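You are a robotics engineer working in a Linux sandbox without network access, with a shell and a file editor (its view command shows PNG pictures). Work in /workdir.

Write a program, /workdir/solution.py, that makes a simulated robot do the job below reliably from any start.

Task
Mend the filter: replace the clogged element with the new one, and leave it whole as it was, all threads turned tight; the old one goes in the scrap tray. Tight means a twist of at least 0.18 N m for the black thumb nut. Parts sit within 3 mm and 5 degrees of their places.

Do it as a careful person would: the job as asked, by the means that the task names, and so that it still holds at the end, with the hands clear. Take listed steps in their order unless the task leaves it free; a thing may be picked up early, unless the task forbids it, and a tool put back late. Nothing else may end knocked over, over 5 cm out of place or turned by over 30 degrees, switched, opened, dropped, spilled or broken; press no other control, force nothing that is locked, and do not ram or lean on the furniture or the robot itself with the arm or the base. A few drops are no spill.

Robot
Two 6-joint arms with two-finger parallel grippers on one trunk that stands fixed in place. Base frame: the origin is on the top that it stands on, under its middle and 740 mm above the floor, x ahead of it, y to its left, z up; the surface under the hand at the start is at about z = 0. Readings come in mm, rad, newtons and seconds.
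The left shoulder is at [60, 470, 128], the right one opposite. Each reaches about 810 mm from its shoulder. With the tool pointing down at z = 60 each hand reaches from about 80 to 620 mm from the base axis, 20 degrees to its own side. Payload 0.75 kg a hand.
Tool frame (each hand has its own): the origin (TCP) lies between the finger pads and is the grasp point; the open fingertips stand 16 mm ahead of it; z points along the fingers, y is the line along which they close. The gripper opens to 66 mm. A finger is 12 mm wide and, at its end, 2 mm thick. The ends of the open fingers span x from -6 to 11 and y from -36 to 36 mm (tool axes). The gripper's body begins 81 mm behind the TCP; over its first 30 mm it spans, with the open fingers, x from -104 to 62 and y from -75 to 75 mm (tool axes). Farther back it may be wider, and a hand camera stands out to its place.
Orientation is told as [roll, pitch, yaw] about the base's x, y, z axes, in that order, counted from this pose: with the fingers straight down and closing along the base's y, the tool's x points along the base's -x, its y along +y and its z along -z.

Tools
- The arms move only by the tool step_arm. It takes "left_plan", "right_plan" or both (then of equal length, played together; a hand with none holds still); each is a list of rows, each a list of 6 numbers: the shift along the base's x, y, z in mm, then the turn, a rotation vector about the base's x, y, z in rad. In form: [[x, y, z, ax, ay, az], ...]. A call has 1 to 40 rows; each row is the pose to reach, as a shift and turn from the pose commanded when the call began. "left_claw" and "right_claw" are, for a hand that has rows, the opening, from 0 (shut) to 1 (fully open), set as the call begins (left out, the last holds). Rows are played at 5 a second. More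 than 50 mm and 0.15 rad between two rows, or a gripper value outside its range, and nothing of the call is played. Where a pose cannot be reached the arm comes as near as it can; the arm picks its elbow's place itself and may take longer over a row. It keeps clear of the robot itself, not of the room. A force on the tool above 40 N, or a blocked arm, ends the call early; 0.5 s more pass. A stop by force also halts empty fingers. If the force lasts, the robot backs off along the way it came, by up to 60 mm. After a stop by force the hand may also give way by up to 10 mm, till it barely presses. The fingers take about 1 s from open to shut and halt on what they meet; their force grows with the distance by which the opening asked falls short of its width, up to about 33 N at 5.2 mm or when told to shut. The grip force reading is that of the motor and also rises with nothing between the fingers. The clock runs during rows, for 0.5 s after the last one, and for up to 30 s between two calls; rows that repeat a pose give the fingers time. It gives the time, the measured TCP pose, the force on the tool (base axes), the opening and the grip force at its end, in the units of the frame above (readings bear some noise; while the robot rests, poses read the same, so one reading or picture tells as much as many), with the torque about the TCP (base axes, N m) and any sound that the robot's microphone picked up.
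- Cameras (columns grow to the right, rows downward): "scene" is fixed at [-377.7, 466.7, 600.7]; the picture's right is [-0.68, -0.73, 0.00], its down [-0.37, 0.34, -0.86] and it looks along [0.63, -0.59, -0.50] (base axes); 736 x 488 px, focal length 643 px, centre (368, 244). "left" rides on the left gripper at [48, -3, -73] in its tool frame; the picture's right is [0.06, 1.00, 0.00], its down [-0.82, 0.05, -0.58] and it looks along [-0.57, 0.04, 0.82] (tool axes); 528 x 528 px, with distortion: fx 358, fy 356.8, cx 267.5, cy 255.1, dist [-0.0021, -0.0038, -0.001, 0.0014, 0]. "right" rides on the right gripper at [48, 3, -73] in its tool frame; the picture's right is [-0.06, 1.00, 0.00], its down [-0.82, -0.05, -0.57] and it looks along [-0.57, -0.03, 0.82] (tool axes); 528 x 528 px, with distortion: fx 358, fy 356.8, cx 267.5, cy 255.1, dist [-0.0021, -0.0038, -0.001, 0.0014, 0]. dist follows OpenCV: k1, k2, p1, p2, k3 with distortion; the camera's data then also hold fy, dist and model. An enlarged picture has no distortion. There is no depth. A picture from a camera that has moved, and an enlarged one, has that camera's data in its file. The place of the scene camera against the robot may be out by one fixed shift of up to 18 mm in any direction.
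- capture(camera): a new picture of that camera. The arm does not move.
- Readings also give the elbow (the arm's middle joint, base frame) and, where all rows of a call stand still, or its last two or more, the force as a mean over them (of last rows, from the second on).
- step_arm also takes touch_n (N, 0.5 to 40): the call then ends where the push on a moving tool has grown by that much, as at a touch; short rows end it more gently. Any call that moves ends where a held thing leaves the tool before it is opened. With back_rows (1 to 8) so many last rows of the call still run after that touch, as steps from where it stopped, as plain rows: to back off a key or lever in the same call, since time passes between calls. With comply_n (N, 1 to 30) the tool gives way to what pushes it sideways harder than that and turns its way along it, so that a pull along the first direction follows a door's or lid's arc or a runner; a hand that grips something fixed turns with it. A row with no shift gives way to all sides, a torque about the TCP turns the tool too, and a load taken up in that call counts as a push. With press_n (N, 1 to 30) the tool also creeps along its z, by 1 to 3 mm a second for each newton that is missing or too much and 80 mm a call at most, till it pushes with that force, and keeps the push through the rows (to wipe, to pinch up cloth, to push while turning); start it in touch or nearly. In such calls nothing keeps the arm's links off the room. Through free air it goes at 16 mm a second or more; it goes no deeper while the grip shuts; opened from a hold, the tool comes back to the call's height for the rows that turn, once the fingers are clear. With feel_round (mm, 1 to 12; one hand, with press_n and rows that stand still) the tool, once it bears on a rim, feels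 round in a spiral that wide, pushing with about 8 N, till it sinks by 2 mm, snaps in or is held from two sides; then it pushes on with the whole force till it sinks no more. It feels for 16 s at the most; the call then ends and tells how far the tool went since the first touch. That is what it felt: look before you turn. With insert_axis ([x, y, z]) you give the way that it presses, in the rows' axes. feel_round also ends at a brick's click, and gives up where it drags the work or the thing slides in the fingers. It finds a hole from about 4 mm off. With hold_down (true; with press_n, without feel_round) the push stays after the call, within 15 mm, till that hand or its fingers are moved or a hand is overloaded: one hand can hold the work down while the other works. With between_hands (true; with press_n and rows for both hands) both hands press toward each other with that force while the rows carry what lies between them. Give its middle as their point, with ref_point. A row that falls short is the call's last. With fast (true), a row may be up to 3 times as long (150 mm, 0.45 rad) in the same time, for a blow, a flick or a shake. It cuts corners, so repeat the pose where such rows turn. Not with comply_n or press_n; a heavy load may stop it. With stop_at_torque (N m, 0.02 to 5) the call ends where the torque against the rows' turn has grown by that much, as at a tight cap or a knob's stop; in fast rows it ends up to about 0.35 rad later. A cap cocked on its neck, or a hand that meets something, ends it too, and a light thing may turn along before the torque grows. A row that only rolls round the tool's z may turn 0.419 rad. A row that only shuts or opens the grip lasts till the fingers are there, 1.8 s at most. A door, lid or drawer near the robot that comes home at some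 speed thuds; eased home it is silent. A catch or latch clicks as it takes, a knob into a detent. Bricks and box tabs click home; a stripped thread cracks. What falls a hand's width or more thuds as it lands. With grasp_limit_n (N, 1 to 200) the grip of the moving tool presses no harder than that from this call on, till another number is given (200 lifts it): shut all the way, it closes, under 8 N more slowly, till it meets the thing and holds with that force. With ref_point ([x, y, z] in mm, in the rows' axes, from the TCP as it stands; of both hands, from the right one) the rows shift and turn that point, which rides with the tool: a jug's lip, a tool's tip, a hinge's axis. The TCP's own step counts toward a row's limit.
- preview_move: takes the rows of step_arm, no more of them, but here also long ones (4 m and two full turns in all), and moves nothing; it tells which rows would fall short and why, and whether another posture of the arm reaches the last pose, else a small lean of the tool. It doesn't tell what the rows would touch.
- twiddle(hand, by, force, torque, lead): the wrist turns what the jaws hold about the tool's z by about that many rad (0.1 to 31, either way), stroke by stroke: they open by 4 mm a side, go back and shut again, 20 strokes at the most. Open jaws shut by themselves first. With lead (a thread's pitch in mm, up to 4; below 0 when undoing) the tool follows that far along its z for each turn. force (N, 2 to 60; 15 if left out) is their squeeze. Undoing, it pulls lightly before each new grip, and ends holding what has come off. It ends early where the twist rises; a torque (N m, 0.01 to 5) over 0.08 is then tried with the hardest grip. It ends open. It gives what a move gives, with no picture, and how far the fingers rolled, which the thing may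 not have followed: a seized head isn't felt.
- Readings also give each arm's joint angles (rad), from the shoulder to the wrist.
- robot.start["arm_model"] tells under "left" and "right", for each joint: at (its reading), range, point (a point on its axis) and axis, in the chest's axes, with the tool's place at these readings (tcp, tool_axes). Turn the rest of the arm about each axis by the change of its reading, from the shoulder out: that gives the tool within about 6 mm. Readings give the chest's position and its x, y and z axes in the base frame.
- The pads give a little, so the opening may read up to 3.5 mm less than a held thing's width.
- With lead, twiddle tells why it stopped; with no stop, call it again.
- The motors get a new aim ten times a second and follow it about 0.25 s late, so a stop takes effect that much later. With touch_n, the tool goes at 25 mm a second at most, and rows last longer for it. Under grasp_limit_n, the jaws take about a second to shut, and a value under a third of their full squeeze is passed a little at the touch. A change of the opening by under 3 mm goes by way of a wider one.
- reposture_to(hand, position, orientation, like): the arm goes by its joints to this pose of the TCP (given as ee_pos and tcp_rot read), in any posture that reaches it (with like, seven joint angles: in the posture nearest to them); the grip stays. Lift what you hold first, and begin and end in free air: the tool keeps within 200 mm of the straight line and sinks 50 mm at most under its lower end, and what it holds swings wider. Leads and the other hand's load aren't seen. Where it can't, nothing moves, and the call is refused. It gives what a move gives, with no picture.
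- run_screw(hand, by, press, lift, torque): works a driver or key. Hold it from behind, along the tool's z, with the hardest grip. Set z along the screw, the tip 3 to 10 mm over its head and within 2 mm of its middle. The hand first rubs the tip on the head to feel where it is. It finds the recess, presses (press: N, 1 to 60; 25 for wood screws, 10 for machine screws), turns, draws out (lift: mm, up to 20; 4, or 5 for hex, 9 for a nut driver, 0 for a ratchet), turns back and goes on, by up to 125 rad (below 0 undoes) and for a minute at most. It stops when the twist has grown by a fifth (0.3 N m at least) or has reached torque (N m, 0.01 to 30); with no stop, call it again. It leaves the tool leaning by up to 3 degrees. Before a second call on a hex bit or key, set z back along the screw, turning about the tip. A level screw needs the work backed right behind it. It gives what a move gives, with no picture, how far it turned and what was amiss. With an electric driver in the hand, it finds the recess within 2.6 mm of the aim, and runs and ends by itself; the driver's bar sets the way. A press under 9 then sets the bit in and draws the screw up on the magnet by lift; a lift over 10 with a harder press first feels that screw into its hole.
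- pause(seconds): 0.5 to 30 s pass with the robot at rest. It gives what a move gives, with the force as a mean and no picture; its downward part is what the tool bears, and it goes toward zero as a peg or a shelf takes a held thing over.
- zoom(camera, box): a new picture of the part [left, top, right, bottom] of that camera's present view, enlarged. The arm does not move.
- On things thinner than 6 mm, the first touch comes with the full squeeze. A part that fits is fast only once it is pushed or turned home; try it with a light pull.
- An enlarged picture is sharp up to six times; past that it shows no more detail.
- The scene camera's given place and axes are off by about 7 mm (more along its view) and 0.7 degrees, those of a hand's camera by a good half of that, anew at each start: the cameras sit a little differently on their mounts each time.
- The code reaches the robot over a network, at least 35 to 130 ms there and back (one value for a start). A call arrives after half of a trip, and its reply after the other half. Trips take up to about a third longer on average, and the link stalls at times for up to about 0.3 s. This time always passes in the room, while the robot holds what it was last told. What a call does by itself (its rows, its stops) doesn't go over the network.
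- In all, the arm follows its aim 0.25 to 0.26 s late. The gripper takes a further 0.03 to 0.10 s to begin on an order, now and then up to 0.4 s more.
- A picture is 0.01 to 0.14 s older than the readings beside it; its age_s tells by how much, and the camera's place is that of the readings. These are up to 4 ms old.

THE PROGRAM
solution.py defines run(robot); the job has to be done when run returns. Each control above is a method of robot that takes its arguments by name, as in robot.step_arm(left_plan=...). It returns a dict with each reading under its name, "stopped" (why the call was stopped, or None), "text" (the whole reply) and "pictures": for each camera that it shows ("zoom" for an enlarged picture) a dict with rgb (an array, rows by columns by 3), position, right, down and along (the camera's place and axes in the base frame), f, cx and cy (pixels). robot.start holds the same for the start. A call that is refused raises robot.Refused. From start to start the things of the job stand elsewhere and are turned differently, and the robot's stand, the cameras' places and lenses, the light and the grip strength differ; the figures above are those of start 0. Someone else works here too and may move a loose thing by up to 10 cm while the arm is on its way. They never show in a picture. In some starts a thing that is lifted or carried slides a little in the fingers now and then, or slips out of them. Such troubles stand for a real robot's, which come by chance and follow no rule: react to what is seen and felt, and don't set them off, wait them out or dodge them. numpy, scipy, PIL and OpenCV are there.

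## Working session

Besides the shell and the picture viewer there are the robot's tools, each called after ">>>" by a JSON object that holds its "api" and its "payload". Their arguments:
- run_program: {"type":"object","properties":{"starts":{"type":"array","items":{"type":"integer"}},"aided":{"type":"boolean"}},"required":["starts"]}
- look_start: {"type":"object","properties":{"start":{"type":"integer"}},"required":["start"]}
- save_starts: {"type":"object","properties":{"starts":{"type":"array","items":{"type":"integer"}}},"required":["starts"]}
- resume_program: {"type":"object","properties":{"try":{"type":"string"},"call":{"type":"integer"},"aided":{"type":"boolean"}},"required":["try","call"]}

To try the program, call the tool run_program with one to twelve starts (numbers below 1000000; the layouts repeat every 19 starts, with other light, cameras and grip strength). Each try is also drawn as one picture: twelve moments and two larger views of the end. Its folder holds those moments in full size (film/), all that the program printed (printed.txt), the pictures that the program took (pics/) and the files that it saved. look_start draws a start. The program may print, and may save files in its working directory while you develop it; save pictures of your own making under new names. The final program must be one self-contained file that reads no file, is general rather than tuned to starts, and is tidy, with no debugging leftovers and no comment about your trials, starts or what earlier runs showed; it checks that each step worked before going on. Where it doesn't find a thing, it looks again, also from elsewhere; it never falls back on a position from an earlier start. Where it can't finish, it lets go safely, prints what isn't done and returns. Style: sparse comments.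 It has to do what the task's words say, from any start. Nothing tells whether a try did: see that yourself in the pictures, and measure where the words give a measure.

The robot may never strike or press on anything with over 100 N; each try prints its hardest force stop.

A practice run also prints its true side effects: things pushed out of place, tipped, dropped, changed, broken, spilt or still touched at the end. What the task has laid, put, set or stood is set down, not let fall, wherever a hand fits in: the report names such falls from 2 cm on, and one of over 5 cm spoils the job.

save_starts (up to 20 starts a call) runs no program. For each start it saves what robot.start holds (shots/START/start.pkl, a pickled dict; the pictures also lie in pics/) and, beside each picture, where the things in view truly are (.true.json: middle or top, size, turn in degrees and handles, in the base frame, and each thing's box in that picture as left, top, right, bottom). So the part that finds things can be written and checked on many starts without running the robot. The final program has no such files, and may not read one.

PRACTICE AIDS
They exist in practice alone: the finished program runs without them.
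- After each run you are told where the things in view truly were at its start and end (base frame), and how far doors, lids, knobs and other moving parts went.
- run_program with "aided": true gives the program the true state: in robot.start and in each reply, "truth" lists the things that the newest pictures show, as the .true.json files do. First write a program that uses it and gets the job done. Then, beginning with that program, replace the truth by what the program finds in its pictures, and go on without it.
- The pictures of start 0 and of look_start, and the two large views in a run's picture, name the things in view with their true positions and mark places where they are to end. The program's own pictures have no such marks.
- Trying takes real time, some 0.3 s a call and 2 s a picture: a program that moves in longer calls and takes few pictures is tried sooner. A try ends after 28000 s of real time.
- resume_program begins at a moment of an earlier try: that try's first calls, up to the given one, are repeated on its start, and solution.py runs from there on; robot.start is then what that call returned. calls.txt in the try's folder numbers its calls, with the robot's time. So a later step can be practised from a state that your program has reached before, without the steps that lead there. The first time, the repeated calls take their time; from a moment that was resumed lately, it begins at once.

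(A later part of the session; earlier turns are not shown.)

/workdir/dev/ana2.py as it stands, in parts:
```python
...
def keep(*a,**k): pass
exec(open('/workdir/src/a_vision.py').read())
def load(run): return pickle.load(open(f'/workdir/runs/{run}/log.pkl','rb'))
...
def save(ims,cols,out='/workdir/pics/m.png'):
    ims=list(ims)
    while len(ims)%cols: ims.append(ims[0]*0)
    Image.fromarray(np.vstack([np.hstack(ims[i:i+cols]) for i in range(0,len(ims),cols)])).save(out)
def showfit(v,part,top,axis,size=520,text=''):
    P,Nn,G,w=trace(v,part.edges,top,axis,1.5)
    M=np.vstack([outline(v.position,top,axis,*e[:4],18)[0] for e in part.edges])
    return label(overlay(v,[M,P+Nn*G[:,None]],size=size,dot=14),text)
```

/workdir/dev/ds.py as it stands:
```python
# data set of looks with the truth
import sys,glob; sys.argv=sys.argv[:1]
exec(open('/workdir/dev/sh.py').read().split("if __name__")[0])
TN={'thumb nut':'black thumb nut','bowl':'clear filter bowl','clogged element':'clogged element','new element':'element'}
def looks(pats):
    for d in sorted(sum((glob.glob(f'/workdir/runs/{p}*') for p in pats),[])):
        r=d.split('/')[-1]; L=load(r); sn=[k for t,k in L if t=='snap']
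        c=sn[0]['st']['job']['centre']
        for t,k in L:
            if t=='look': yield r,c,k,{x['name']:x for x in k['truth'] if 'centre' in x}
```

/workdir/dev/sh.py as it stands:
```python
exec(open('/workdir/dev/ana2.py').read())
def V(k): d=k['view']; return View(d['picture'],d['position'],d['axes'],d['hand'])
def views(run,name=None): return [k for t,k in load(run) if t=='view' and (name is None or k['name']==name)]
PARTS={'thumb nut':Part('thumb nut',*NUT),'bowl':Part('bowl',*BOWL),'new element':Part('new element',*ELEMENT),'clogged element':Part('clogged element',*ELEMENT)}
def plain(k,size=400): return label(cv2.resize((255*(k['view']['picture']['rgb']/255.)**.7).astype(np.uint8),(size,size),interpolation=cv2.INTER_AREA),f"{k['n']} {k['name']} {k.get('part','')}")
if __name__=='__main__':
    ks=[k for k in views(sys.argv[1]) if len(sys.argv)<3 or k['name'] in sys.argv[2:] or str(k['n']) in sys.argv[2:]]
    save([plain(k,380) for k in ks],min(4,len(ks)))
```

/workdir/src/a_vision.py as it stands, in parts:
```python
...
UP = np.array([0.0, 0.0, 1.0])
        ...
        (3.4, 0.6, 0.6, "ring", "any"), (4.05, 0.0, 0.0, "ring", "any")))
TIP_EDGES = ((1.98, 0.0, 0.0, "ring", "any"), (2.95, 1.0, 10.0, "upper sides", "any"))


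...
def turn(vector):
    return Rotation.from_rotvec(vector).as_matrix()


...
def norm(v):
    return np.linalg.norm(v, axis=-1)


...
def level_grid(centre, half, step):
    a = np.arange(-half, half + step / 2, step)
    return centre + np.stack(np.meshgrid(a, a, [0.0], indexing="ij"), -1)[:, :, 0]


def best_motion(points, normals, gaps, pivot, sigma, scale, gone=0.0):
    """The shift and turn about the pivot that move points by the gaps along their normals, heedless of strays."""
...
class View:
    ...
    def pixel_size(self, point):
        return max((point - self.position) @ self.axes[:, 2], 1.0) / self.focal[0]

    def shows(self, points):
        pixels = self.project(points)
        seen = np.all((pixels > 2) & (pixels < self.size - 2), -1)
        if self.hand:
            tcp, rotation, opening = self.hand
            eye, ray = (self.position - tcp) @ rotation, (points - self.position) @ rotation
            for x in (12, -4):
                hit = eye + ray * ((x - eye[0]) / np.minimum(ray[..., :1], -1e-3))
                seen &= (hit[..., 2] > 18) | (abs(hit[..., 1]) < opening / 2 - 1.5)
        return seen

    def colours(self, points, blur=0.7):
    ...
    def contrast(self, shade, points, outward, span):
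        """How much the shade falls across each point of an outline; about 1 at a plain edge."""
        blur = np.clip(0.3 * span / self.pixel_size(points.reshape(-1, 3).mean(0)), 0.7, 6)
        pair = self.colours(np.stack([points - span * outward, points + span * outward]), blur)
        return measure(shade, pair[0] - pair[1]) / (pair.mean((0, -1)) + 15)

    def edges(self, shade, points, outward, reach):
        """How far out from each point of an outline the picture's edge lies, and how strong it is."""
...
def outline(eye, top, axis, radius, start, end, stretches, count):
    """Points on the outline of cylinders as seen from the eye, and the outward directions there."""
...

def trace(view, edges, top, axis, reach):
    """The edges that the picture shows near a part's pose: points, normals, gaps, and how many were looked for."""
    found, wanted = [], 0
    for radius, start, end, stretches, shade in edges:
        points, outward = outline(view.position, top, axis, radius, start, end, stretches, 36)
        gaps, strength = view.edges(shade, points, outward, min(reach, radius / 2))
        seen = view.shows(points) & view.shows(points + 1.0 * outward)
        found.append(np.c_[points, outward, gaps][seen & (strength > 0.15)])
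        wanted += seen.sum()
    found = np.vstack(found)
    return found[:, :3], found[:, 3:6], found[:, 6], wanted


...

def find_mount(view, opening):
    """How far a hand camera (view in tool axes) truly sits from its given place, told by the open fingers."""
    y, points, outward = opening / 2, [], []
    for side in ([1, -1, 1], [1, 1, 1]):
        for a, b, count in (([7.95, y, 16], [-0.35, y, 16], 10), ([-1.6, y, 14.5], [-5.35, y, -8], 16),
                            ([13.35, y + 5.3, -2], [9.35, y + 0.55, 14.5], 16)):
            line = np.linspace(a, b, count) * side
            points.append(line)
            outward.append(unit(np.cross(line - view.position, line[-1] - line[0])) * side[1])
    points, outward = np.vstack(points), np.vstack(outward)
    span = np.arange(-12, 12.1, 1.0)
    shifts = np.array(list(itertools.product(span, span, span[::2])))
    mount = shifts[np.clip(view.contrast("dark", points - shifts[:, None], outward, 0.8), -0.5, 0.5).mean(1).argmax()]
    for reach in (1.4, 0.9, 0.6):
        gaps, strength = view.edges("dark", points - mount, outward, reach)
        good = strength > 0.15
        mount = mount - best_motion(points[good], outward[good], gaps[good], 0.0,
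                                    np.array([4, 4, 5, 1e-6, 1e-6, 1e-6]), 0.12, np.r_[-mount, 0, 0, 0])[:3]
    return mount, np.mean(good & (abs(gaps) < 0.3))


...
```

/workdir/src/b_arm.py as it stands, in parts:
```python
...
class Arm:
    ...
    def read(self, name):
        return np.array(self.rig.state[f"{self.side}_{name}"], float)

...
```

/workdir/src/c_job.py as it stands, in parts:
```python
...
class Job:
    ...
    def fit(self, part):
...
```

```bash
cd /workdir; cat runs/024_start12/log.txt | cut -c1-230 | grep -v settle | head -170
```

```text
[3] mount left [4.95 1.52 1.11] 0.99
[6] mount right [-2.5  -2.51 -1.52] 1.0
[8] nut? [217.1   -2.98 135.  ] 0.99
[10]    mark thumb nut [-0.59  0.14 -0.08] 0.85
[10]    filter 5 [-7.28 -0.64 -6.11] [-0.22 -3.83 -1.82] 0.02
[10] filter at [203.66  -3.17  -0.  ] -1.8183350540688368
[12]    spy new element [ 250.24 -213.53   56.84] 0.94 T[ 258 -220   28] tilt 0 yaw -116.0
[20] === stage prepared
[22]    mark thumb nut [-0.08  0.4  -0.31] 0.83
[22]    filter 5 [0.05 0.35 0.17] [-0.02 -0.07 -0.07] 0.05
[32] grasp thumb nut 28.9
[32]    gripped [  0.67   2.06 136.43] tilt [-0.14  0.91] q5 2.59 F [ 0.8  0.7 -3. ] [ 0.15 -0.05 -0.01] 28.9 T[205 -10 126] tilt 0 yaw -90.0 t 44.2
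[33]    turned [  2.27   1.43 137.07] tilt [0.06 1.08] q5 -2.6 F [ 3.4  5.1 -1.3] [-0.11  0.08  0.  ] 28.9 T[205 -10 126] tilt 0 yaw -153.0 t 47.6
[38] grasp thumb nut 28.2
[38]    gripped [  1.76  -1.64 137.46] tilt [-0.46  0.54] q5 2.6 F [3.3 6.9 0. ] [-0.25  0.13 -0.03] 28.2 T[205 -10 126] tilt 0 yaw -158.0 t 56.0
[39]    turned [  0.17  -0.3  138.17] tilt [-0.66  0.86] q5 -2.59 F [2.6 6.8 0.3] [ 0.21  0.02 -0.01] 28.1 T[205 -10 127] tilt 0 yaw 135.0 t 59.4
[47] grasp thumb nut 28.0
[47]    gripped [  1.41  -0.05 135.32] tilt [0.03 0.25] q5 2.6 F [-0.8 -1.2  2.5] [-0.04  0.17  0.  ] 28.0 T[205 -10 127] tilt 0 yaw 133.0 t 70.5
[48]    turned [  0.94   0.15 135.66] tilt [-0.12  0.49] q5 -2.59 F [0.2 0.9 4.5] [ 0.24  0.19 -0.05] 28.1 T[205 -10 128] tilt 0 yaw 71.0 t 73.9
[53] grasp thumb nut 28.5
[53]    gripped [  1.58  -0.97 138.02] tilt [ 0.25 -0.21] q5 2.6 F [-1.7 -7.8  0.3] [ 0.27 -0.05 -0.01] 28.5 T[205 -10 128] tilt 0 yaw 69.0 t 81.9
[54]    turned [ -0.24  -0.24 138.87] tilt [ 0.05 -0.33] q5 -2.59 F [-1.  -2.2  3.7] [ 0.33  0.04 -0.04] 28.3 T[205 -10 129] tilt 0 yaw 8.0 t 85.4
[58] grasp thumb nut 28.6
[58]    gripped [  1.17   0.17 138.97] tilt [ 0.64 -0.32] q5 2.6 F [-0.9 -5.1  0.8] [ 0.2  -0.06  0.02] 28.6 T[205 -10 129] tilt 0 yaw 6.0 t 92.2
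[59]    turned [  0.78   0.32 139.41] tilt [ 0.5  -0.27] q5 -2.59 F [2.6 6.3 6.1] [0.14 0.21 0.  ] 28.6 T[205 -10 130] tilt 0 yaw -56.0 t 95.5
[62] grasp thumb nut 28.6
[62]    gripped [  1.61  -0.77 138.56] tilt [ 0.59 -0.48] q5 2.6 F [ 0.  -3.3  0. ] [ 0.19 -0.09 -0.01] 28.6 T[205 -10 130] tilt 0 yaw -59.0 t 101.6
[63]    turned [ -0.04  -0.33 139.09] tilt [ 0.33 -0.4 ] q5 -2.59 F [0.5 1.4 3.6] [ 0.33  0.   -0.04] 28.6 T[205 -10 130] tilt 0 yaw -121.0 t 105.0
[66] grasp thumb nut 28.7
[66]    gripped [  1.58  -0.82 139.1 ] tilt [ 0.37 -0.45] q5 2.6 F [-0.6 -2.9  0.1] [0.16 0.   0.04] 28.7 T[205 -10 130] tilt 0 yaw -124.0 t 110.8
[68]    turned [ -0.25  -0.39 139.78] tilt [ 0.33 -0.65] q5 -2.59 F [-1.3 -5.3 -0.5] [ 0.44  0.07 -0.02] 28.7 T[205 -10 131] tilt 0 yaw 173.0 t 115.0
[69]    pulled [ -0.47  -0.21 139.89] tilt [ 0.32 -0.81] q5 -2.59 F [ -1.6  -7.1 -24. ] [ 0.34 -0.18  0.04] 28.7 T[205 -10 131] tilt 0 yaw 173.0 t 116.1
[73] grasp thumb nut 28.0
[73]    gripped [  1.47  -0.41 139.56] tilt [0.27 0.23] q5 2.59 F [-0.9 -3.3  0.1] [ 0.24 -0.18 -0.01] 28.0 T[205 -10 131] tilt 0 yaw 168.0 t 122.8
[75]    turned [  0.18  -0.21 141.44] tilt [-0.14  0.06] q5 -2.61 F [-1.2 -5.6 -0.7] [-0.11  0.    0.01] 28.1 T[205 -10 133] tilt 1 yaw 106.0 t 126.9
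[76]    pulled [ -0.21  -0.52 147.92] tilt [0.   0.42] q5 -2.62 F [ 0.7  2.6 -3.8] [ 0.21 -0.06 -0.02] 28.1 T[205 -11 140] tilt 1 yaw 106.0 t 128.1
[77]    spot [105. -95.   0.] 56.210678118654755 18.660753865337757
[81]    load thumb nut [-3.92 -0.17  3.33] [-5.72  0.6 ] 0.51 world [106.75 -96.77  40.55] T[ 104 -106   37] tilt 5 yaw -139.0
[83] >> step_arm {'touch_n': 8} -> stopped in row 5 (right hand): the force on the tool changed by as much as was asked; the comma []
[84]    down stopped in row 5 (right hand): the force on the tool changed by as much as was asked; the commanded pose now lies on the row's line, as far along as the tool got [-1.07 -0.62  7.85]
[86] === stage nut off
[90]    pinpoint bowl [  0.58   0.62 116.13] 0.78 T[205 -10  80] tilt 0 yaw -90.0
[92]    pinpoint bowl [  1.43   0.54 116.  ] 0.91 T[205 -10  80] tilt 0 yaw -90.0
[95] grasp bowl 56.1
[96]    spot [ 300. -120.    0.] 56.5 39.40394759084582
[100]    load bowl [ 2.73 -0.19 -8.99] [-1.32 -0.32] 0.78 world [ 298.64 -121.62   67.09] T[ 296 -130   61] tilt 2 yaw -93.0
[102] >> step_arm {'touch_n': 8} -> stopped in row 7 (right hand): the force on the tool changed by as much as was asked; the comma []
[103]    down stopped in row 7 (right hand): the force on the tool changed by as much as was asked; the commanded pose now lies on the row's line, as far along as the tool got [-0.39 -0.19  5.44]
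[105] === stage bowl off
[108]    tray [205. 200.  28.] 0.98 [[239.0, 205.0, 4.0], None]
[111]    mark clogged element [6.57 3.32 1.78] 0.81
[111]    filter 3 [-4.08 -9.17  3.75] [-3.45  4.52  7.95] 0.01
[114]    tray [250.  207.5  28. ] 0.99 [[239.0, 205.0, 4.0], None]
[118]    pinpoint clogged element [  1.82   0.22 107.99] 0.89 T[205 -10  79] tilt 0 yaw -90.0
[121]    pinpoint clogged element [  1.54   0.52 107.57] 0.94 T[205 -10  79] tilt 0 yaw -90.0
[126] grasp clogged element 38.5
[130]    tray [240. 210.  28.] 0.56 [[239.0, 205.0, 4.0], None]
[132]    load clogged element [ 3.05  0.17 -8.96] [0.49 0.12] 0.97 world [241.63 209.86  65.88] T[244 201  66] tilt 1 yaw -90.0
[134] >> step_arm {'touch_n': 8} -> stopped in row 9 (left hand): the force on the tool changed by as much as was asked; the comman []
[135]    down stopped in row 9 (left hand): the force on the tool changed by as much as was asked; the commanded pose now lies on the row's line, as far along as the tool got [-0.71  0.78 -0.05]
[139] === stage scrapped
[141]    spy new element [ 257.79 -210.45   61.84] 0.94 T[ 258 -220   28] tilt 0 yaw -116.0
[143]    spy new element [ 260.49 -210.59   60.78] 0.98 T[ 258 -220   28] tilt 0 yaw -116.0
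[148]    spy new element [ 261.86 -210.88   59.85] 0.93 T[ 258 -220   28] tilt 0 yaw -116.0
[150] grasp new element 38.1
[154]    filter 4 [-0.15  0.29  0.2 ] [ 0.05  0.05 -0.04] 0.04
[155]    load new element [ 2.59  0.13 -9.75] [0.24 0.45] 0.97 world [202.84  -4.61 168.62] T[204 -11 169] tilt 0 yaw -125.0
[164]    aimed [  0.37  -0.91 126.39] tilt [-0.17  0.19] q5 1.3 F [-0.4 -4.2 -0.1] [-0.06 -0.06  0.  ] 38.1 T[205 -11 154] tilt 0 yaw -125.0 t 298.4
[165] >> step_arm {'touch_n': 12} -> stopped in row 36 (right hand): the force on the tool changed by as much as was asked; the comm []
[166]    pushed -0.3 [ 3.6  -0.05 96.96] tilt [-0.47  0.54] q5 1.29 F [0.3 3.8 2.5] [-0.28  0.04  0.02] 38.1 T[204 -11  79] tilt 0 yaw -125.0 t 307.1
[170]    mark new element [-0.84 -0.23  0.15] 0.92
[170]    filter 5 [-0.15 -0.27 -0.24] [ 0.17 -0.29 -0.02] 0.08
[171]    pinpoint new element [ -0.02   0.46 106.8 ] 0.96 T[204 -10  79] tilt 0 yaw -125.0
[171] === stage new on
[173]    spy bowl [ 296.7  -120.34   73.31] 0.85 T[ 297 -128   36] tilt 0 yaw -92.0
[175]    spy bowl [ 299.45 -119.84   75.07] 0.85 T[ 297 -128   36] tilt 0 yaw -92.0
[178]    spy bowl [ 300.77 -119.63   74.6 ] 0.91 T[ 297 -128   36] tilt 0 yaw -92.0
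[180] grasp bowl 56.5
[184]    filter 4 [-0.28 -0.42  0.06] [-0.05  0.06  0.04] 0.07
[185]    load bowl [  3.43  -0.25 -13.64] [-0.72 -0.23] 0.8 world [202.68  -3.2  180.49] T[204 -10 180] tilt 0 yaw -91.0
[195]    aimed [ -0.13  -0.33 128.76] tilt [ 0.78 -0.81] q5 1.3 F [-1.2 -4.5 -0.8] [-0.24  0.   -0.01] 56.5 T[204 -12  96] tilt 1 yaw -90.0 t 342.8
[196] >> step_arm {'touch_n': 12} -> stopped in row 9 (right hand): the force on the tool changed by as much as was asked; the comma []
[197]    pushed 0.5 [  4.75   1.13 102.89] tilt [ 0.68 -0.52] q5 1.3 F [-0.1 -3.  -4.5] [ 0.36 -0.08 -0.01] 56.5 T[204 -10  80] tilt 1 yaw -90.0 t 346.0
[201]    mark bowl [-0.4   0.24  0.21] 0.68
[201]    filter 5 [0.4  0.97 0.08] [-0.2   0.08 -0.04] 0.04
[202]    pinpoint bowl [ -0.33   0.31 116.16] 0.92 T[205 -10  80] tilt 0 yaw -90.0
[202] === stage bowl on
[204]    spy thumb nut [ 98.33 -96.69  19.04] 0.85 T[ 103 -106   10] tilt 0 yaw -139.0
[207]    spy thumb nut [102.29 -96.32  19.01] 0.94 T[ 103 -106   10] tilt 0 yaw -139.0
[210]    spy thumb nut [102.23 -95.77  19.45] 0.96 T[ 103 -106   10] tilt 0 yaw -139.0
[212] grasp thumb nut 29.0
[216]    filter 4 [ 0.28 -0.11  0.12] [ 0.03  0.01 -0.1 ] 0.06
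[217]    load thumb nut [-0.75  0.08 -0.68] [0.11 0.56] 0.96 world [202.07  -3.68 153.71] T[204 -11 153] tilt 0 yaw -106.0
[219]    aimed [  0.2    0.19 129.77] tilt [ 0.33 -0.49] q5 -2.6 F [-0.6 -2.   0.4] [-0.03  0.09  0.  ] 28.4 T[204 -10 138] tilt 1 yaw 110.0 t 377.9
[220] >> step_arm {'touch_n': 10} -> stopped in row 8 (right hand): the force on the tool changed by as much as was asked; the comma []
[221]    touched 124.1 [ -0.97   1.72 142.37] tilt [ 0.36 -0.42] q5 -2.59 F [1.  3.8 0.5] [-0.25  0.03 -0.04] 28.1 T[202 -10 133] tilt 1 yaw 110.0 t 380.9
[223]    turned [  0.27   1.31 141.44] tilt [ 0.31 -0.31] q5 2.6 F [1.5 3.8 0.9] [-0.35  0.16  0.03] 28.3 T[205 -10 131] tilt 0 yaw 173.0 t 385.0
[224]    pulled [  0.     1.41 141.47] tilt [ 0.32 -0.35] q5 2.6 F [ -0.1  -4.3 -24.1] [0.44 0.   0.11] 28.3 T[205 -10 131] tilt 0 yaw 172.0 t 386.2
[229] grasp thumb nut 28.7
[229]    gripped [  0.22  -0.5  140.74] tilt [ 0.24 -0.78] q5 -2.6 F [-0.9 -6.3 -1.3] [ 0.3  -0.09  0.02] 28.7 T[205 -10 131] tilt 0 yaw 172.0 t 394.2
[230]    turned [  1.2   -0.7  140.48] tilt [ 0.27 -0.87] q5 2.59 F [-0.4 -2.6  0.6] [0.08 0.01 0.02] 28.7 T[205 -10 130] tilt 0 yaw -126.0 t 401.8
[235] grasp thumb nut 28.8
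[235]    gripped [  0.62  -0.4  140.3 ] tilt [-0.   -0.23] q5 -2.6 F [1.  5.8 0.1] [-0.15 -0.02 -0.04] 28.8 T[205 -10 130] tilt 0 yaw -126.0 t 409.9
[236]    turned [  0.75  -0.38 139.52] tilt [ 0.09 -0.11] q5 2.6 F [ 3.9 12.2  0.1] [-0.36  0.22  0.06] 28.8 T[205 -10 130] tilt 0 yaw -64.0 t 417.5
[240] grasp thumb nut 28.9
[240]    gripped [ -0.02  -0.86 139.67] tilt [0.2  0.09] q5 -2.59 F [3.5 8.5 4. ] [-0.39  0.14  0.01] 28.9 T[205 -10 130] tilt 0 yaw -63.0 t 424.9
[241]    turned [  1.45  -1.16 139.24] tilt [0.34 0.1 ] q5 2.6 F [-0.3 -1.  -0.5] [ 0.24 -0.32  0.03] 28.9 T[205 -10 129] tilt 0 yaw -1.0 t 432.1
[246] grasp thumb nut 29.0
[246]    gripped [  1.22  -0.14 136.34] tilt [0.38 0.03] q5 -2.6 F [-1.5 -4.2  1.7] [0.03 0.13 0.02] 29.0 T[205 -10 129] tilt 0 yaw -1.0 t 440.9
[247]    turned [  1.2    0.   135.53] tilt [ 0.24 -0.24] q5 2.59 F [0.5 1.8 8.5] [-0.48  0.25  0.  ] 29.0 T[205 -10 128] tilt 0 yaw 63.0 t 448.8
[251] grasp thumb nut 28.6
[251]    gripped [  0.06  -0.68 135.23] tilt [-0.27 -0.68] q5 -2.6 F [ -2.6 -11.4  -1.4] [0.37 0.1  0.01] 28.6 T[205 -10 128] tilt 0 yaw 64.0 t 455.9
[252]    turned [  1.51  -1.15 134.77] tilt [-0.24 -0.83] q5 2.6 F [-1.1 -3.3 -0.5] [0.11 0.07 0.04] 28.6 T[205 -10 127] tilt 0 yaw 126.0 t 462.1
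[256] grasp thumb nut 28.1
[256]    gripped [  0.45  -0.4  135.15] tilt [-0.06 -0.79] q5 -2.6 F [-1.3 -3.5  0.4] [ 0.17 -0.05  0.01] 28.1 T[205 -10 127] tilt 0 yaw 127.0 t 469.2
[257]    turned [  1.24  -0.3  134.68] tilt [ 0.04 -0.83] q5 2.6 F [1.2 2.6 1.3] [0.07 0.09 0.09] 28.0 T[205 -10 126] tilt 0 yaw -169.0 t 475.1
[260] grasp thumb nut 28.1
[260]    gripped [  1.     0.04 135.1 ] tilt [ 0.14 -0.72] q5 -2.6 F [-1.6 -6.  -1.2] [ 0.25 -0.11  0.  ] 28.1 T[205 -10 126] tilt 0 yaw -168.0 t 481.4
[261]    turned [  1.07   0.1  134.59] tilt [ 0.14 -0.84] q5 2.59 F [ 0.2  1.9 -0.5] [-0.07  0.22  0.06] 28.1 T[205 -10 126] tilt 0 yaw -105.0 t 487.8
[264] grasp thumb nut 28.2
[264]    gripped [  1.29   0.6  134.2 ] tilt [ 0.16 -0.67] q5 -2.6 F [0.7 0.7 0.2] [-0.09 -0.11  0.  ] 28.2 T[205 -10 126] tilt 0 yaw -105.0 t 493.9
[265] >> step_arm {'stop_at_torque': 0.12} -> stopped in row 4 (right hand): the torque grew by the amount asked; the commanded pose is now t []
[266]    turned [  1.5    0.42 134.23] tilt [ 0.03 -0.66] q5 -2.11 F [-1.3 -3.   0.3] [ 0.18 -0.25  0.04] 28.2 T[205 -10 125] tilt 0 yaw -133.0 t 496.4
[267]    twist 0.28 -2.06
[268]    twist 0.27 -2.0
[269]    twist 0.3 -1.95
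[270]    twist 0.36 -1.91
[275]    mark thumb nut [-0.14  0.23 -0.28] 0.77
[275]    filter 5 [-0.45 -0.35 -0.33] [0.02 0.12 0.12] 0.03
[276]    pinpoint thumb nut [  0.24  -0.06 134.18] 0.83 T[205 -10 125] tilt 0 yaw -144.0
[276] === stage nut on
[277] DONE
```

```bash
cd /workdir; mkdir -p old; cp -r src old/src_ctx4
python - <<'EOF'
import re
s=open('src/a_vision.py').read()
a=s.index('def trace('); b=s.index('def find_mount(')
new='''def trace(view, edges, top, axis, reach, faint=0.15):
    """The edges that the picture shows near a part's pose: points, normals, gaps, and how many were looked for."""
    found, wanted = [], 0
    for radius, start, end, stretches, shade in edges:
        points, outward = outline(view.position, top, axis, radius, start, end, stretches, 36)
        gaps, strength = view.edges(shade, points, outward, min(reach, radius / 2))
        seen = view.shows(points) & view.shows(points + outward)
        found.append(np.c_[points, outward, gaps][seen & (strength > faint)])
        wanted += seen.sum()
    found = np.vstack(found)
    return found[:, :3], found[:, 3:6], found[:, 6], wanted


def refine(view, edges, top, axis, sigma):
    """Fits a part's pose to the picture; also gives the share of its edges that agree."""
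    gone, fine = np.zeros(6), 0.12 + 0.3 * view.pixel_size(top)
    for reach in np.geomspace(3.0, 4 * fine, 4):
        points, normals, gaps, _ = trace(view, edges, top, axis, reach)
        motion = best_motion(points, normals, gaps, top, np.array(sigma, float), max(fine, reach / 8), gone)
        top, axis, gone = top + motion[:3], turn(motion[3:]) @ axis, gone + motion
    _, _, gaps, wanted = trace(view, edges, top, axis, 8 * fine, 0.25)
    return top, axis, np.sum(abs(gaps) < 2 * fine + 0.1) / max(wanted, 60)


def likeness(view, figure, tops, axes, span):
    """How well a figure stands out at each of many poses, up to 1."""
    scores = []
    for *cylinder, shade in figure:
        points, outward = outline(view.position, tops, axes, *cylinder, 8)
        seen = view.shows(points)
        score = np.clip(view.contrast(shade, points, outward, span), -0.5, 1)
        scores.append((score * seen).sum(-1) / np.maximum(seen.sum(-1), 0.8 * seen.shape[-1]))
    return np.mean(scores, 0)


def best_poses(view, figure, tops, axes, step, count=3):
    """Those of the given poses at which a figure stands out most, well apart and best first, with their scores."""
    tops, axes = (a.reshape(-1, 3) for a in np.broadcast_arrays(tops, axes))
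    score, seen, found = np.zeros(len(tops)), view.shows(tops), []
    if seen.any():
        score[seen] = likeness(view, figure, tops[seen], axes[seen], 0.9 * step)
    while len(found) < count and score.max() > 0.2:
        best = score.argmax()
        found.append((tops[best], axes[best], score[best]))
        score[norm(tops - tops[best]) < 4 * step] = 0
    return found


def locate(view, part, tops, axes, step, sigma):
    """Poses near the given ones where a part may be: its top, its axis and how well it fits, best first."""
    fits = []
    for top, axis, _ in best_poses(view, part.edges if step <= 1 else part.figure, tops, axes, step):
        top, axis, share = refine(view, part.edges, top, axis, sigma)
        fits.append((top, axis, share, likeness(view, part.figure, top, axis, 2.0)))
    return sorted(fits, key=lambda fit: -fit[2] * fit[3])


'''
s=s[:a]+new+s[b:]
s=s.replace('TIP_EDGES = ((1.98, 0.0, 0.0, "ring", "any"), (2.95, 1.0, 10.0, "upper sides", "any"))\n','')
open('src/a_vision.py','w').write(s)
EOF
cat > dev/t2.py <<'EOF'
exec(open('/workdir/dev/ds.py').read())
import time
out=[]
for d in sorted(glob.glob('/workdir/runs/024*')):
    r=d.split('/')[-1]; L=load(r); c=[k for t,k in L if t=='snap'][0]['st']['job']['centre']
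    for t,k in L:
        if t!='view' or k['name'] not in('load','pinpoint'): continue
        v=V(k); part=PARTS[k['part']]; p,R,op=v.hand; t0=time.time()
        if k['name']=='load':
            x,z,a=np.meshgrid(np.arange(-5,6.),np.arange(-4,27.),np.arange(-4,5)*.05)
            lt=(k['top']-p)@R; la=k['axis']@R
            tops=p+(lt+np.stack([x,0*x,z],-1))@R.T; axes=(turn(a.reshape(-1,1)*[0,1,0])@la).reshape(tops.shape)@R.T
            f=locate(v,part,tops,axes,1,[2,2,2,.03,.03,.03])
            s=' | '.join(f'{(q[0]-p)@R-lt} {np.degrees((q[1]@R-la)[0]):.0f} {q[2]:.2f} {q[3]:.2f}' for q in f)
        else:
            tops=level_grid(k['top'],20,2.)[:,:,None]+UP*np.arange(-4,15,2.)[:,None]
            f=locate(v,part,tops,UP,2,[2,2,2,.01,.01,.01])
            s=' | '.join(f'{q[0]-k["top"]} {q[2]:.2f} {q[3]:.2f}' for q in f)
        np.set_printoptions(precision=1)
        print(r[9:],k['n'],k['name'][:4],k['part'][:5],s,f'{time.time()-t0:.1f}s',flush=True)
EOF
python dev/t2.py > /tmp/t2.txt; grep load /tmp/t2.txt | sed 's/  */ /g' | cut -c1-130 | head -70
```

```text
11 76 load thumb [ 0.47 -0.13 -0.68] -0 0.75 0.48 | [ 0.62 -0.12 -0.95] -1 0.75 0.47 | [ 0.53 -0.13 -0.78] -0 0.75 0.48 0.4s
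11 96 load bowl [ 0. -0.3 0.1] -0 0.83 0.71 | [-0.5 -0.3 2.1] -0 0.70 0.76 | [ 1.2 -0.1 14.2] 2 0.49 0.74 0.2s
12 81 load thumb [ 0.1 -0.1 6.7] -5 0.77 0.92 | [-0.2 -0.1 7.2] -4 0.74 0.92 | [-0.4 -0.1 7.5] -4 0.74 0.93 0.3s
12 100 load bowl [-0.8 -0.2 6.4] -1 0.83 0.83 | [-0.9 0.3 10.6] 11 0.72 -0.31 | [-0.6 0.2 9.3] 11 0.72 -0.34 0.3s
12 132 load clogg [-0.9 0.2 -1.1] 1 0.92 0.32 | [-0.9 0.2 -1.1] 1 0.92 0.32 | [-0.9 0.2 -1.1] 1 0.92 0.32 0.2s
12 155 load new e [0. 0.1 0.2] 0 0.92 0.61 | [0. 0.1 0.2] 0 0.91 0.61 | [0. 0.1 0.2] 0 0.90 0.61 0.2s
12 185 load bowl [ 3.5 -0.8 -1.7] 2 0.44 0.14 | [ 0.2 -0. 3.9] 11 0.79 -0.04 | [ 0.4 -0.2 2.5] 11 0.78 -0.06 0.2s
12 217 load thumb [-1.4 0.1 2.2] 3 0.72 0.61 | [-0. 0.1 -0.1] -0 0.86 0.48 | [ 0.1 0.1 -0.3] -1 0.87 0.47 0.3s
13 74 load thumb [ 1.1 -0.2 -0.7] -0 0.86 0.75 | [ 0.8 -0.2 -0.3] 1 0.80 0.76 | [ 0.5 -0.2 0.2] 1 0.75 0.79 0.3s
13 91 load bowl [-0.1 -0.3 0.1] -0 0.80 0.92 | [-0.1 -0.3 0.2] -0 0.80 0.91 | [-1.4 -0.3 7.9] -0 0.61 0.65 0.2s
13 123 load clogg [ 1. 0.2 -0.2] 0 0.94 0.46 | [ 1. 0.2 -0.2] 0 0.94 0.46 | [ 1. 0.2 -0.2] 0 0.94 0.46 0.3s
13 145 load new e [-0. -0.2 0.3] -0 0.93 0.52 | [-0. -0.2 0.3] -0 0.93 0.52 | [-0. -0.2 0.4] -0 0.92 0.52 0.3s
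13 175 load bowl [3.6 0.6 3.9] 0 0.50 0.28 | [-0.8 -0.6 6.9] -3 0.52 0.24 | [ 2.9 -0.3 -1.4] 2 0.52 0.22 0.2s
13 202 load thumb [-0.1 -0.3 -0.2] -1 0.86 0.46 | [-0. -0.3 -0.4] -1 0.85 0.46 | [-1.4 -0.3 1.7] 2 0.71 0.52 0.2s
14 82 load thumb [ 1. -0.2 -0.9] -0 0.80 0.77 | [ 0.9 -0.2 -0.8] -0 0.80 0.77 | [-4.2 -0.1 7.6] 11 0.58 0.72 0.2s
14 99 load bowl [-0.4 -0.4 0.4] -0 0.84 0.79 | [ 0.2 -0.2 7.5] 1 0.82 0.76 | [-2.7 -0.3 14.4] 12 0.72 -0.39 0.2s
14 129 load clogg [-0.3 0.1 0.1] 0 0.91 0.26 | [-0.3 0.1 0.1] 0 0.91 0.26 | [-0.3 0.1 0.1] 0 0.90 0.26 0.3s
14 149 load new e [-0.2 -0.5 0.3] -0 0.91 0.47 | [-0.2 -0.5 0.3] -0 0.91 0.47 | [-0.2 -0.5 0.3] -0 0.91 0.47 0.3s
14 180 load bowl [ 0. 0.1 -0.1] -1 0.76 0.26 | [ 0. 0.1 -0.1] -1 0.74 0.26 | [ 4.9 -0.2 -3.5] 1 0.45 0.19 0.3s
14 212 load thumb [-0. -0.2 1.3] -2 0.89 0.46 | [-0.1 -0.3 1.4] -2 0.87 0.46 | [-0.2 -0.3 1.6] -2 0.87 0.46 0.3s
15 80 load thumb [ 0.8 -0.1 -1. ] -1 0.85 0.76 | [-0.1 -0.1 0.6] 2 0.74 0.80 | [-4.8 0.2 8.6] 12 0.53 0.78 0.3s
15 102 load bowl [-0.7 -0.1 15.4] -1 0.83 0.93 | [-0.8 -0.1 15.4] -1 0.83 0.93 | [-0.6 -0.2 19.1] 10 0.71 -0.20 0.2s
15 133 load clogg [-0.2 0. 0.2] 0 0.94 0.39 | [-0.2 0. 0.2] 0 0.94 0.39 | [-0.2 0. 0.2] 0 0.94 0.39 0.3s
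15 160 load new e [ 0.4 -0.1 0.2] -0 0.93 0.43 | [ 0.4 -0.1 0.2] -0 0.92 0.43 | [ 0.4 -0.1 0.2] -0 0.92 0.43 0.3s
15 191 load bowl [ 0.5 -0.3 0. ] 0 0.77 0.21 | [3.3 1.2 5.6] 3 0.71 0.13 | [-1.9 0.6 14. ] 12 0.72 -0.20 0.2s
15 220 load thumb [ 0.2 -0.1 0.2] -1 0.90 0.39 | [ 0.2 -0.1 0.1] -1 0.89 0.39 | [-0.1 -0.1 0.7] -0 0.82 0.41 0.3s
16 90 load thumb [-0. 0.1 -0.9] -1 0.86 0.74 | [-0.2 0.1 -0.7] -0 0.84 0.76 | [-0. 0.1 -0.9] -0 0.87 0.69 0.3s
16 112 load bowl [-0.8 0.2 0. ] 0 0.81 0.89 | [-0.3 0.2 7. ] 1 0.77 0.83 | [-1. 0.1 4.8] 12 0.78 -0.31 0.2s
16 144 load clogg [-0.3 0. -0.3] -0 0.91 0.24 | [-0.3 0. -0.3] -0 0.91 0.24 | [-0.3 0. -0.3] -0 0.90 0.24 0.3s
16 165 load new e [ 0.2 -0.1 0.2] 0 0.94 0.55 | [ 0.2 -0.1 0.2] 0 0.94 0.55 | [ 0.2 -0.1 0.2] 0 0.94 0.52 0.3s
16 196 load bowl [-1.4 -0.3 6.4] -3 0.53 0.23 | [ 1.7 0.9 11.4] -0 0.45 0.21 | [-3.1 -1.3 14.2] -4 0.47 0.14 0.2s
16 223 load thumb [-1. 0.2 1.3] 1 0.70 0.57 | [ 0.2 0.2 -0.7] -2 0.86 0.39 | [ 0.1 0.2 -0.6] -1 0.83 0.40 0.3s
17 85 load thumb [-0.5 -0. 1. ] -1 0.80 0.74 | [-0.8 -0. 1.5] -1 0.77 0.76 | [-0.2 -0. 0.6] -1 0.81 0.72 0.3s
17 107 load bowl [ 0.2 -0.1 -0.1] 0 0.74 0.89 | [ 0.6 -0.2 6.8] 1 0.81 0.80 | [ 0.1 -0.1 4.4] 11 0.78 -0.31 0.2s
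17 140 load clogg [0. 0.3 0. ] 0 0.94 0.36 | [0. 0.3 0. ] 0 0.94 0.36 | [0. 0.3 0. ] 0 0.94 0.36 0.3s
17 167 load new e [-0.2 0. 0. ] 0 0.91 0.40 | [-0.2 0. 0. ] 0 0.91 0.40 | [-0.2 0. 0. ] 0 0.90 0.40 0.3s
17 190 load bowl [-1.3 -0.2 7.5] -3 0.54 0.17 | [ 0.7 -0.4 -0.3] 11 0.72 -0.03 | [-0. 0.3 3.4] 11 0.76 -0.16 0.2s
17 223 load thumb [-0. -0. 2.5] -3 0.84 0.48 | [-0.3 -0. 3. ] -3 0.78 0.48 | [-0.8 -0. 3.9] -1 0.71 0.47 0.3s
18 79 load thumb [ 0.6 -0.3 -0.8] 0 0.83 0.74 | [ 0.5 -0.3 -0.7] 0 0.82 0.74 | [-3.1 -0.2 4.4] 6 0.59 0.88 0.3s
18 98 load bowl [ 0.6 -0.2 2.8] 1 0.83 0.92 | [ 0.5 -0.1 7.2] 12 0.77 -0.29 | [ 2.9 0.2 -5.2] 12 0.68 -0.33 0.2s
18 131 load clogg [-0.2 -0. 0.1] 0 0.89 0.36 | [-0.2 -0. 0.1] 0 0.89 0.36 | [-0.2 -0. 0.1] 0 0.88 0.36 0.2s
18 150 load new e [-0.1 -0.4 -0. ] 0 0.94 0.52 | [-0.1 -0.4 -0. ] 0 0.94 0.52 | [-0.1 -0.4 -0. ] 0 0.93 0.52 0.2s
18 181 load bowl [ 5. -0. 7.] 9 0.73 0.39 | [-0.6 -0.3 9.4] -1 0.75 0.31 | [ 3.3 -0.1 10. ] 8 0.57 0.38 0.2s
18 207 load bowl [ 0.3 -0.3 11.8] 1 0.68 0.20 | [-0.2 -0.1 6.4] -4 0.48 0.28 | [-0.1 0.3 6.8] -4 0.42 0.27 0.2s
18 248 load thumb [-1.2 -0.3 -0.5] -1 0.87 0.49 | [-1.3 -0.3 -0.5] -1 0.86 0.49 | [-2.8 -0.3 1.8] 3 0.70 0.55 0.3s
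3 76 load thumb [ 1.2 -0.1 -0.8] -1 0.72 0.59 | [ 1.1 -0.1 -0.8] -1 0.72 0.59 | [ 1.4 -0.1 -0.9] 1 0.71 0.59 0.3s
3 95 load bowl [ 0.3 -0.4 -0.1] -0 0.88 0.69 | [ 1.5 -0.2 6.7] 2 0.76 0.74 | [-1.5 -0.5 8.1] -1 0.54 0.62 0.2s
5 77 load thumb [ 0.7 -0.3 -1.3] -0 0.84 0.79 | [ 0.8 -0.3 -1.4] -0 0.84 0.78 | [-4.7 -0.7 7. ] 10 0.63 0.62 0.2s
5 95 load bowl [ 0.9 -0.3 7. ] 1 0.82 0.71 | [ 6.2 0.9 18.7] 6 0.63 0.81 | [ 1.1 0. 15.7] 2 0.70 0.72 0.3s
8 81 load thumb [ 1.3 -0.1 -0.7] -0 0.77 0.89 | [ 1.1 -0.2 -0.5] 0 0.73 0.90 | [-0.8 -0.5 2.6] 4 0.66 0.94 0.3s
8 99 load bowl [ 0.1 -0.4 -0.2] 0 0.82 0.76 | [ 0.5 -0.3 6.8] 1 0.76 0.75 | [ 1. -0.2 15.4] 2 0.63 0.70 0.2s
8 131 load clogg [ 0.6 0. -0.3] -0 0.90 0.28 | [ 0.6 0. -0.3] -0 0.90 0.27 | [ 0.6 0. -0.3] -0 0.89 0.27 0.2s
8 151 load new e [-0. -0.4 0.2] 0 0.95 0.52 | [-0. -0.4 0.2] 0 0.95 0.52 | [-0. -0.4 0.2] 0 0.95 0.52 0.2s
8 179 load bowl [-0.1 -0.1 0.1] 0 0.73 0.15 | [ 2.9 -0.9 5.7] 3 0.58 0.17 | [-1.4 -0.8 7.5] -1 0.48 0.18 0.2s
8 202 load thumb [-0.1 -0.3 -0.4] -1 0.84 0.54 | [ 0.1 -0.3 -0.5] -0 0.84 0.54 | [-0.3 -0.3 0. ] 0 0.81 0.55 0.3s
9 76 load thumb [ 0.8 -0.1 -1.3] -0 0.88 0.73 | [ 0.7 -0.1 -1.3] 0 0.85 0.73 | [ 0.7 -0.1 -1.2] 0 0.83 0.73 0.3s
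9 97 load bowl [ 0. -0.1 0. ] 0 0.85 0.96 | [ 0. -0.2 0. ] 0 0.85 0.96 | [ 1. -0. 6.6] 1 0.78 0.88 0.2s
9 139 load clogg [-0.2 0.4 -0.4] 0 0.89 0.31 | [-0.2 0.4 -0.4] 0 0.88 0.31 | [-0.2 0.4 -0.4] 0 0.88 0.31 0.2s
```

```bash
cd /workdir; cat > dev/t3.py <<'EOF'
exec(open('/workdir/dev/ds.py').read())
ims=[]
for r,n in (('024_start12',185),('024_start13',175),('024_start16',196),('024_start5',95),('024_start18',181),('024_start17',107)):
    k=[k for k in views(r,'load') if k['n']==n][0]
    ims.append(plain(k,500))
save(ims,3)
EOF
python dev/t3.py
```

```text
(no output)
```

View /workdir/pics/m.png

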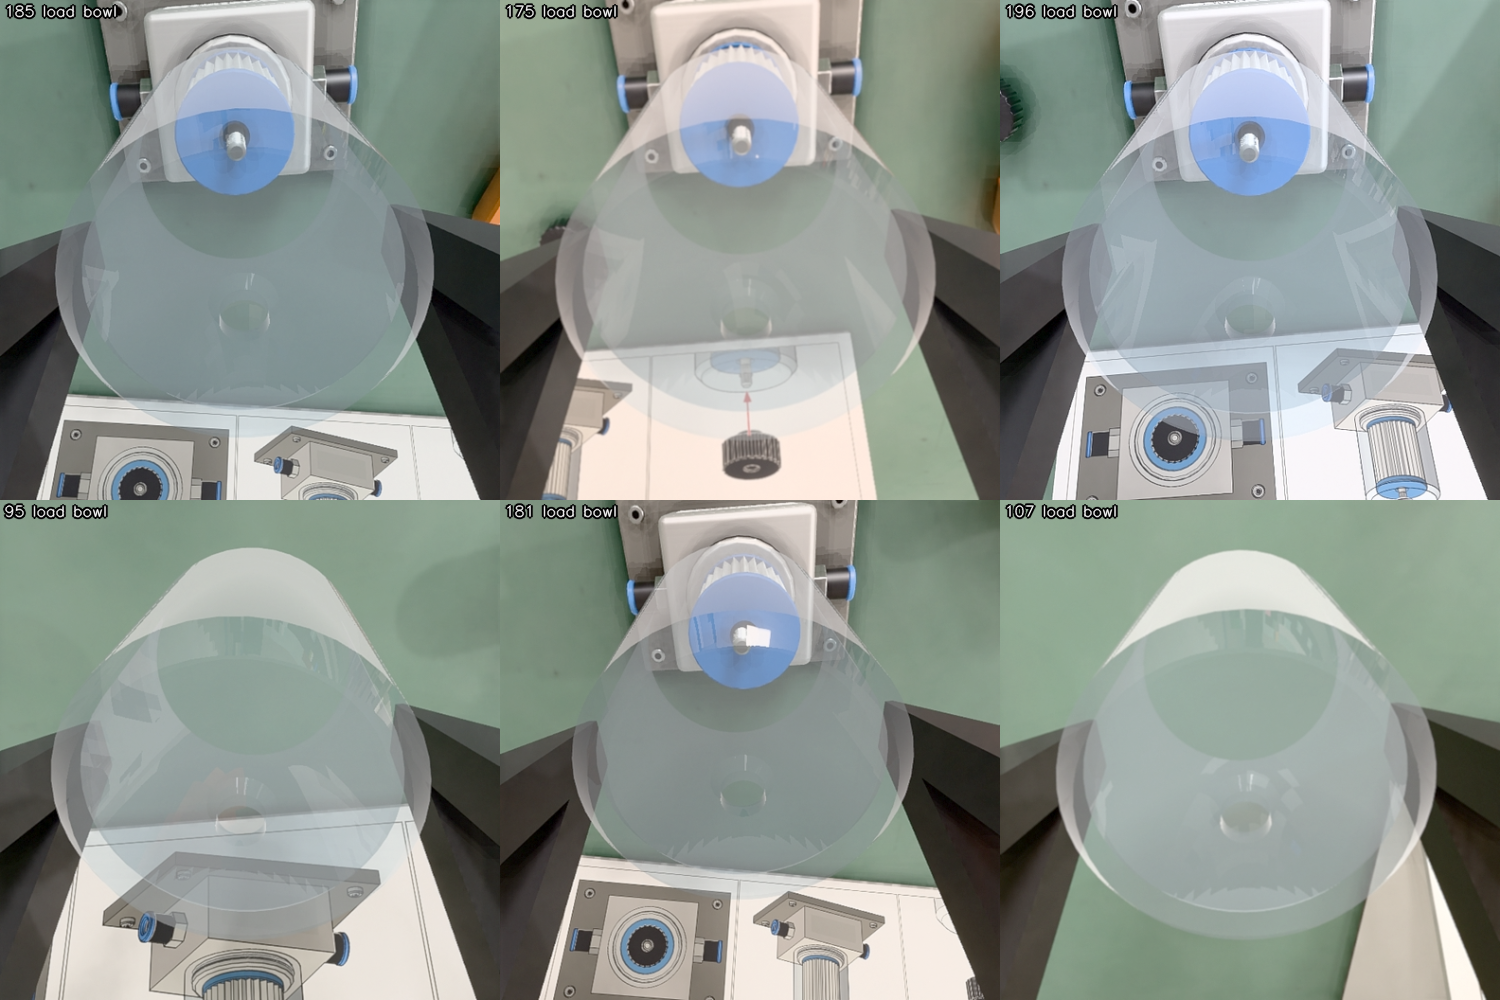

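```bash
cd /workdir; cat > dev/t3.py <<'EOF'
exec(open('/workdir/dev/ds.py').read())
ims=[]
for r,n in (('024_start17',107),('024_start14',99)):
    k=[k for k in views(r,'load') if k['n']==n][0]
    v=V(k); part=PARTS['bowl']; p,R,op=v.hand
    for dz,t in ((0,0),(7,0),(4,.2)):
        top,axis,sh=refine(v,part.edges,k['top']+R[:,2]*dz,R@turn([0,-t,0])@R.T@k['axis'],[2,2,2,.03,.03,.03])
        ims.append(showfit(v,part,top,axis,520,f'{(top-k["top"])@R} {sh:.2f}'))
save(ims,3)
EOF
python dev/t3.py
```

```text
(no output)
```

View /workdir/pics/m.png

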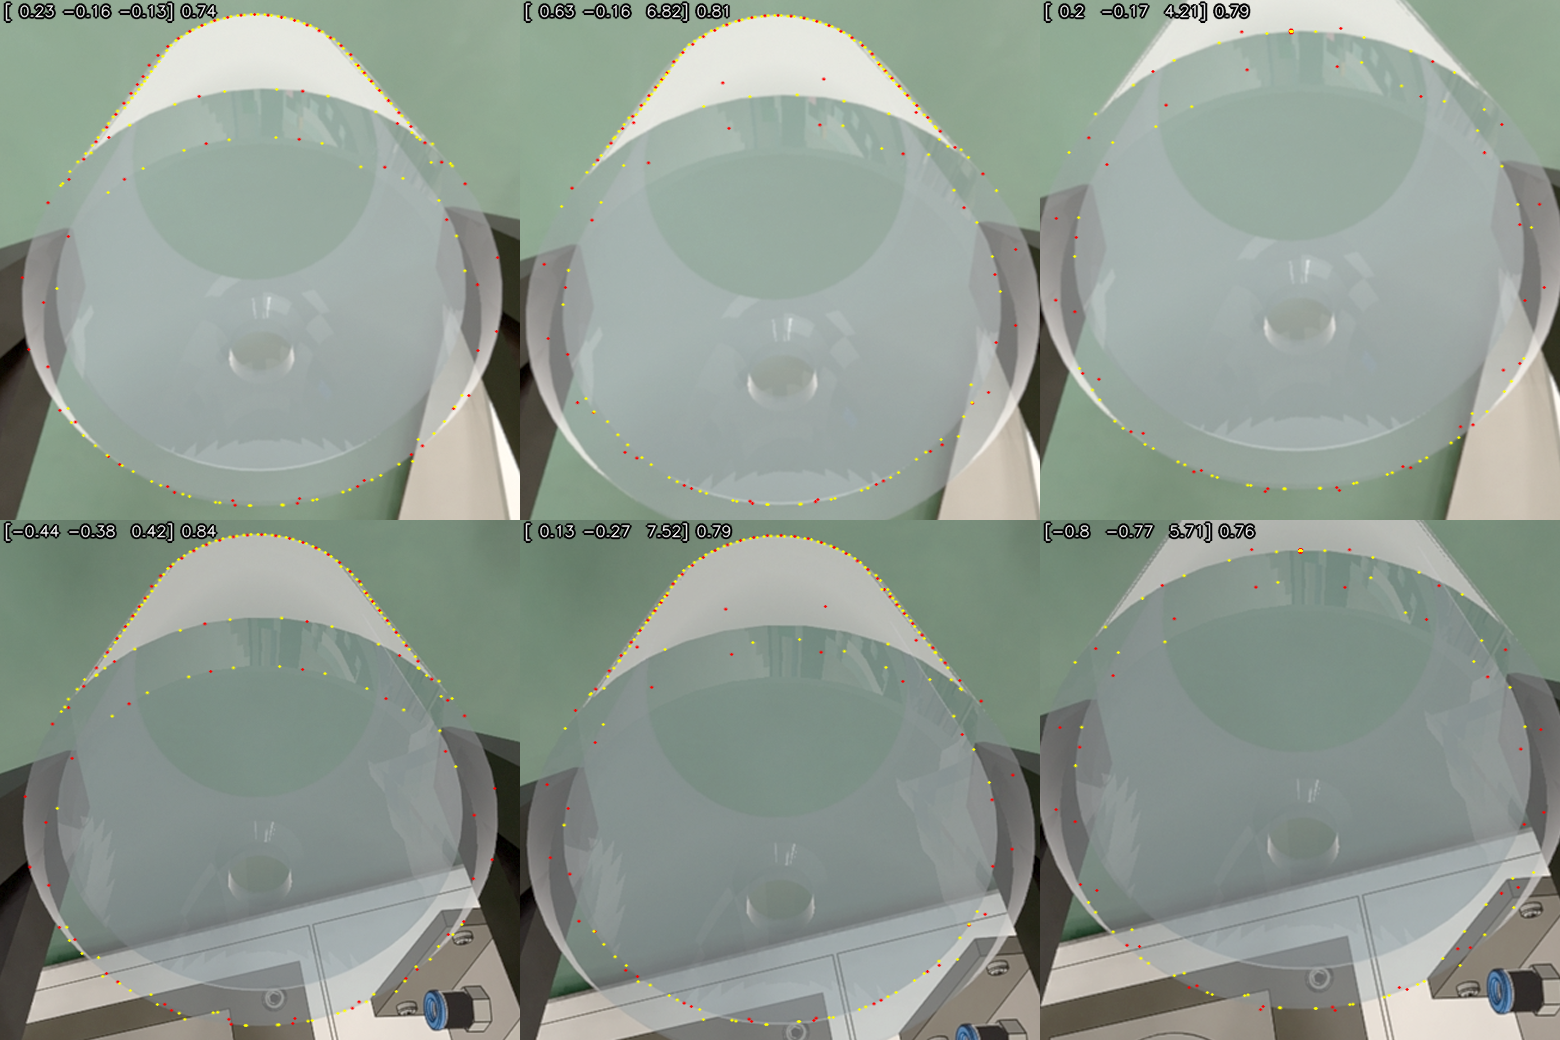

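```bash
cd /workdir; python - <<'EOF'
s=open('src/a_vision.py').read()
old=s[s.index("            for x in (12, -4):"):s.index("        return seen\n")]
new='''            for x in (12, -4):
                way = (x - eye[0]) / np.minimum(ray[..., 0], -1e-3)
                hit = eye + ray * way[..., None]
                seen &= (way > 1) | (hit[..., 2] > 18) | (abs(hit[..., 1]) < opening / 2 - 1.5)
'''
s=s.replace(old,new); open('src/a_vision.py','w').write(s)
EOF
cat > dev/t4.py <<'EOF'
exec(open('/workdir/dev/ds.py').read())
part=PARTS['bowl']; maps=[]
rs=np.r_[np.arange(2,7,.1),np.arange(23,31,.1)]; ds=np.r_[np.arange(-2,9,.2),np.arange(66,76,.2)]
for d in sorted(glob.glob('/workdir/runs/024*')):
    r=d.split('/')[-1]
    for k in views(r):
        if k.get('part')!='bowl': continue
        v=V(k)
        top,axis,sh=refine(v,part.edges,k['top'],k.get('axis',UP),[2,2,2,.03,.03,.03])
        if sh<.7 or norm(top-k['top'])>2.5 or k['name']!='load': continue
        im=np.zeros((2,len(ds),len(rs)))
        for j,rad in enumerate(rs):
            tops=top-axis*ds[:,None]
            P,N=outline(v.position,tops,axis,rad,0,0,'ring',48)
            c=np.clip(v.contrast('any',P,N,.25),0,.4)
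            im[0,:,j]=c[:,12:36].mean(1); im[1,:,j]=np.c_[c[:,:12],c[:,36:]].mean(1)
        maps.append(im)
print(len(maps))
m=np.median(maps,0); m=np.hstack([m[0],m[1],np.sqrt(m[0]*m[1])])
im=cv2.resize(np.clip(m/.25*255,0,255).astype(np.uint8),None,fx=4,fy=6,interpolation=cv2.INTER_NEAREST); im=cv2.cvtColor(im,cv2.COLOR_GRAY2RGB)
for o in range(3):
  for j in range(0,len(rs),10): cv2.putText(im,f'{rs[j]:.0f}',((o*len(rs)+j)*4,12),0,.4,(255,255,0)); im[14:22,(o*len(rs)+j)*4+2]=(255,255,0)
for i in range(0,len(ds),5): cv2.putText(im,f'{ds[i]:.0f}',(0,i*6+7),0,.4,(255,255,0))
save([im],1)
EOF
python dev/t4.py
```

```text
13
```

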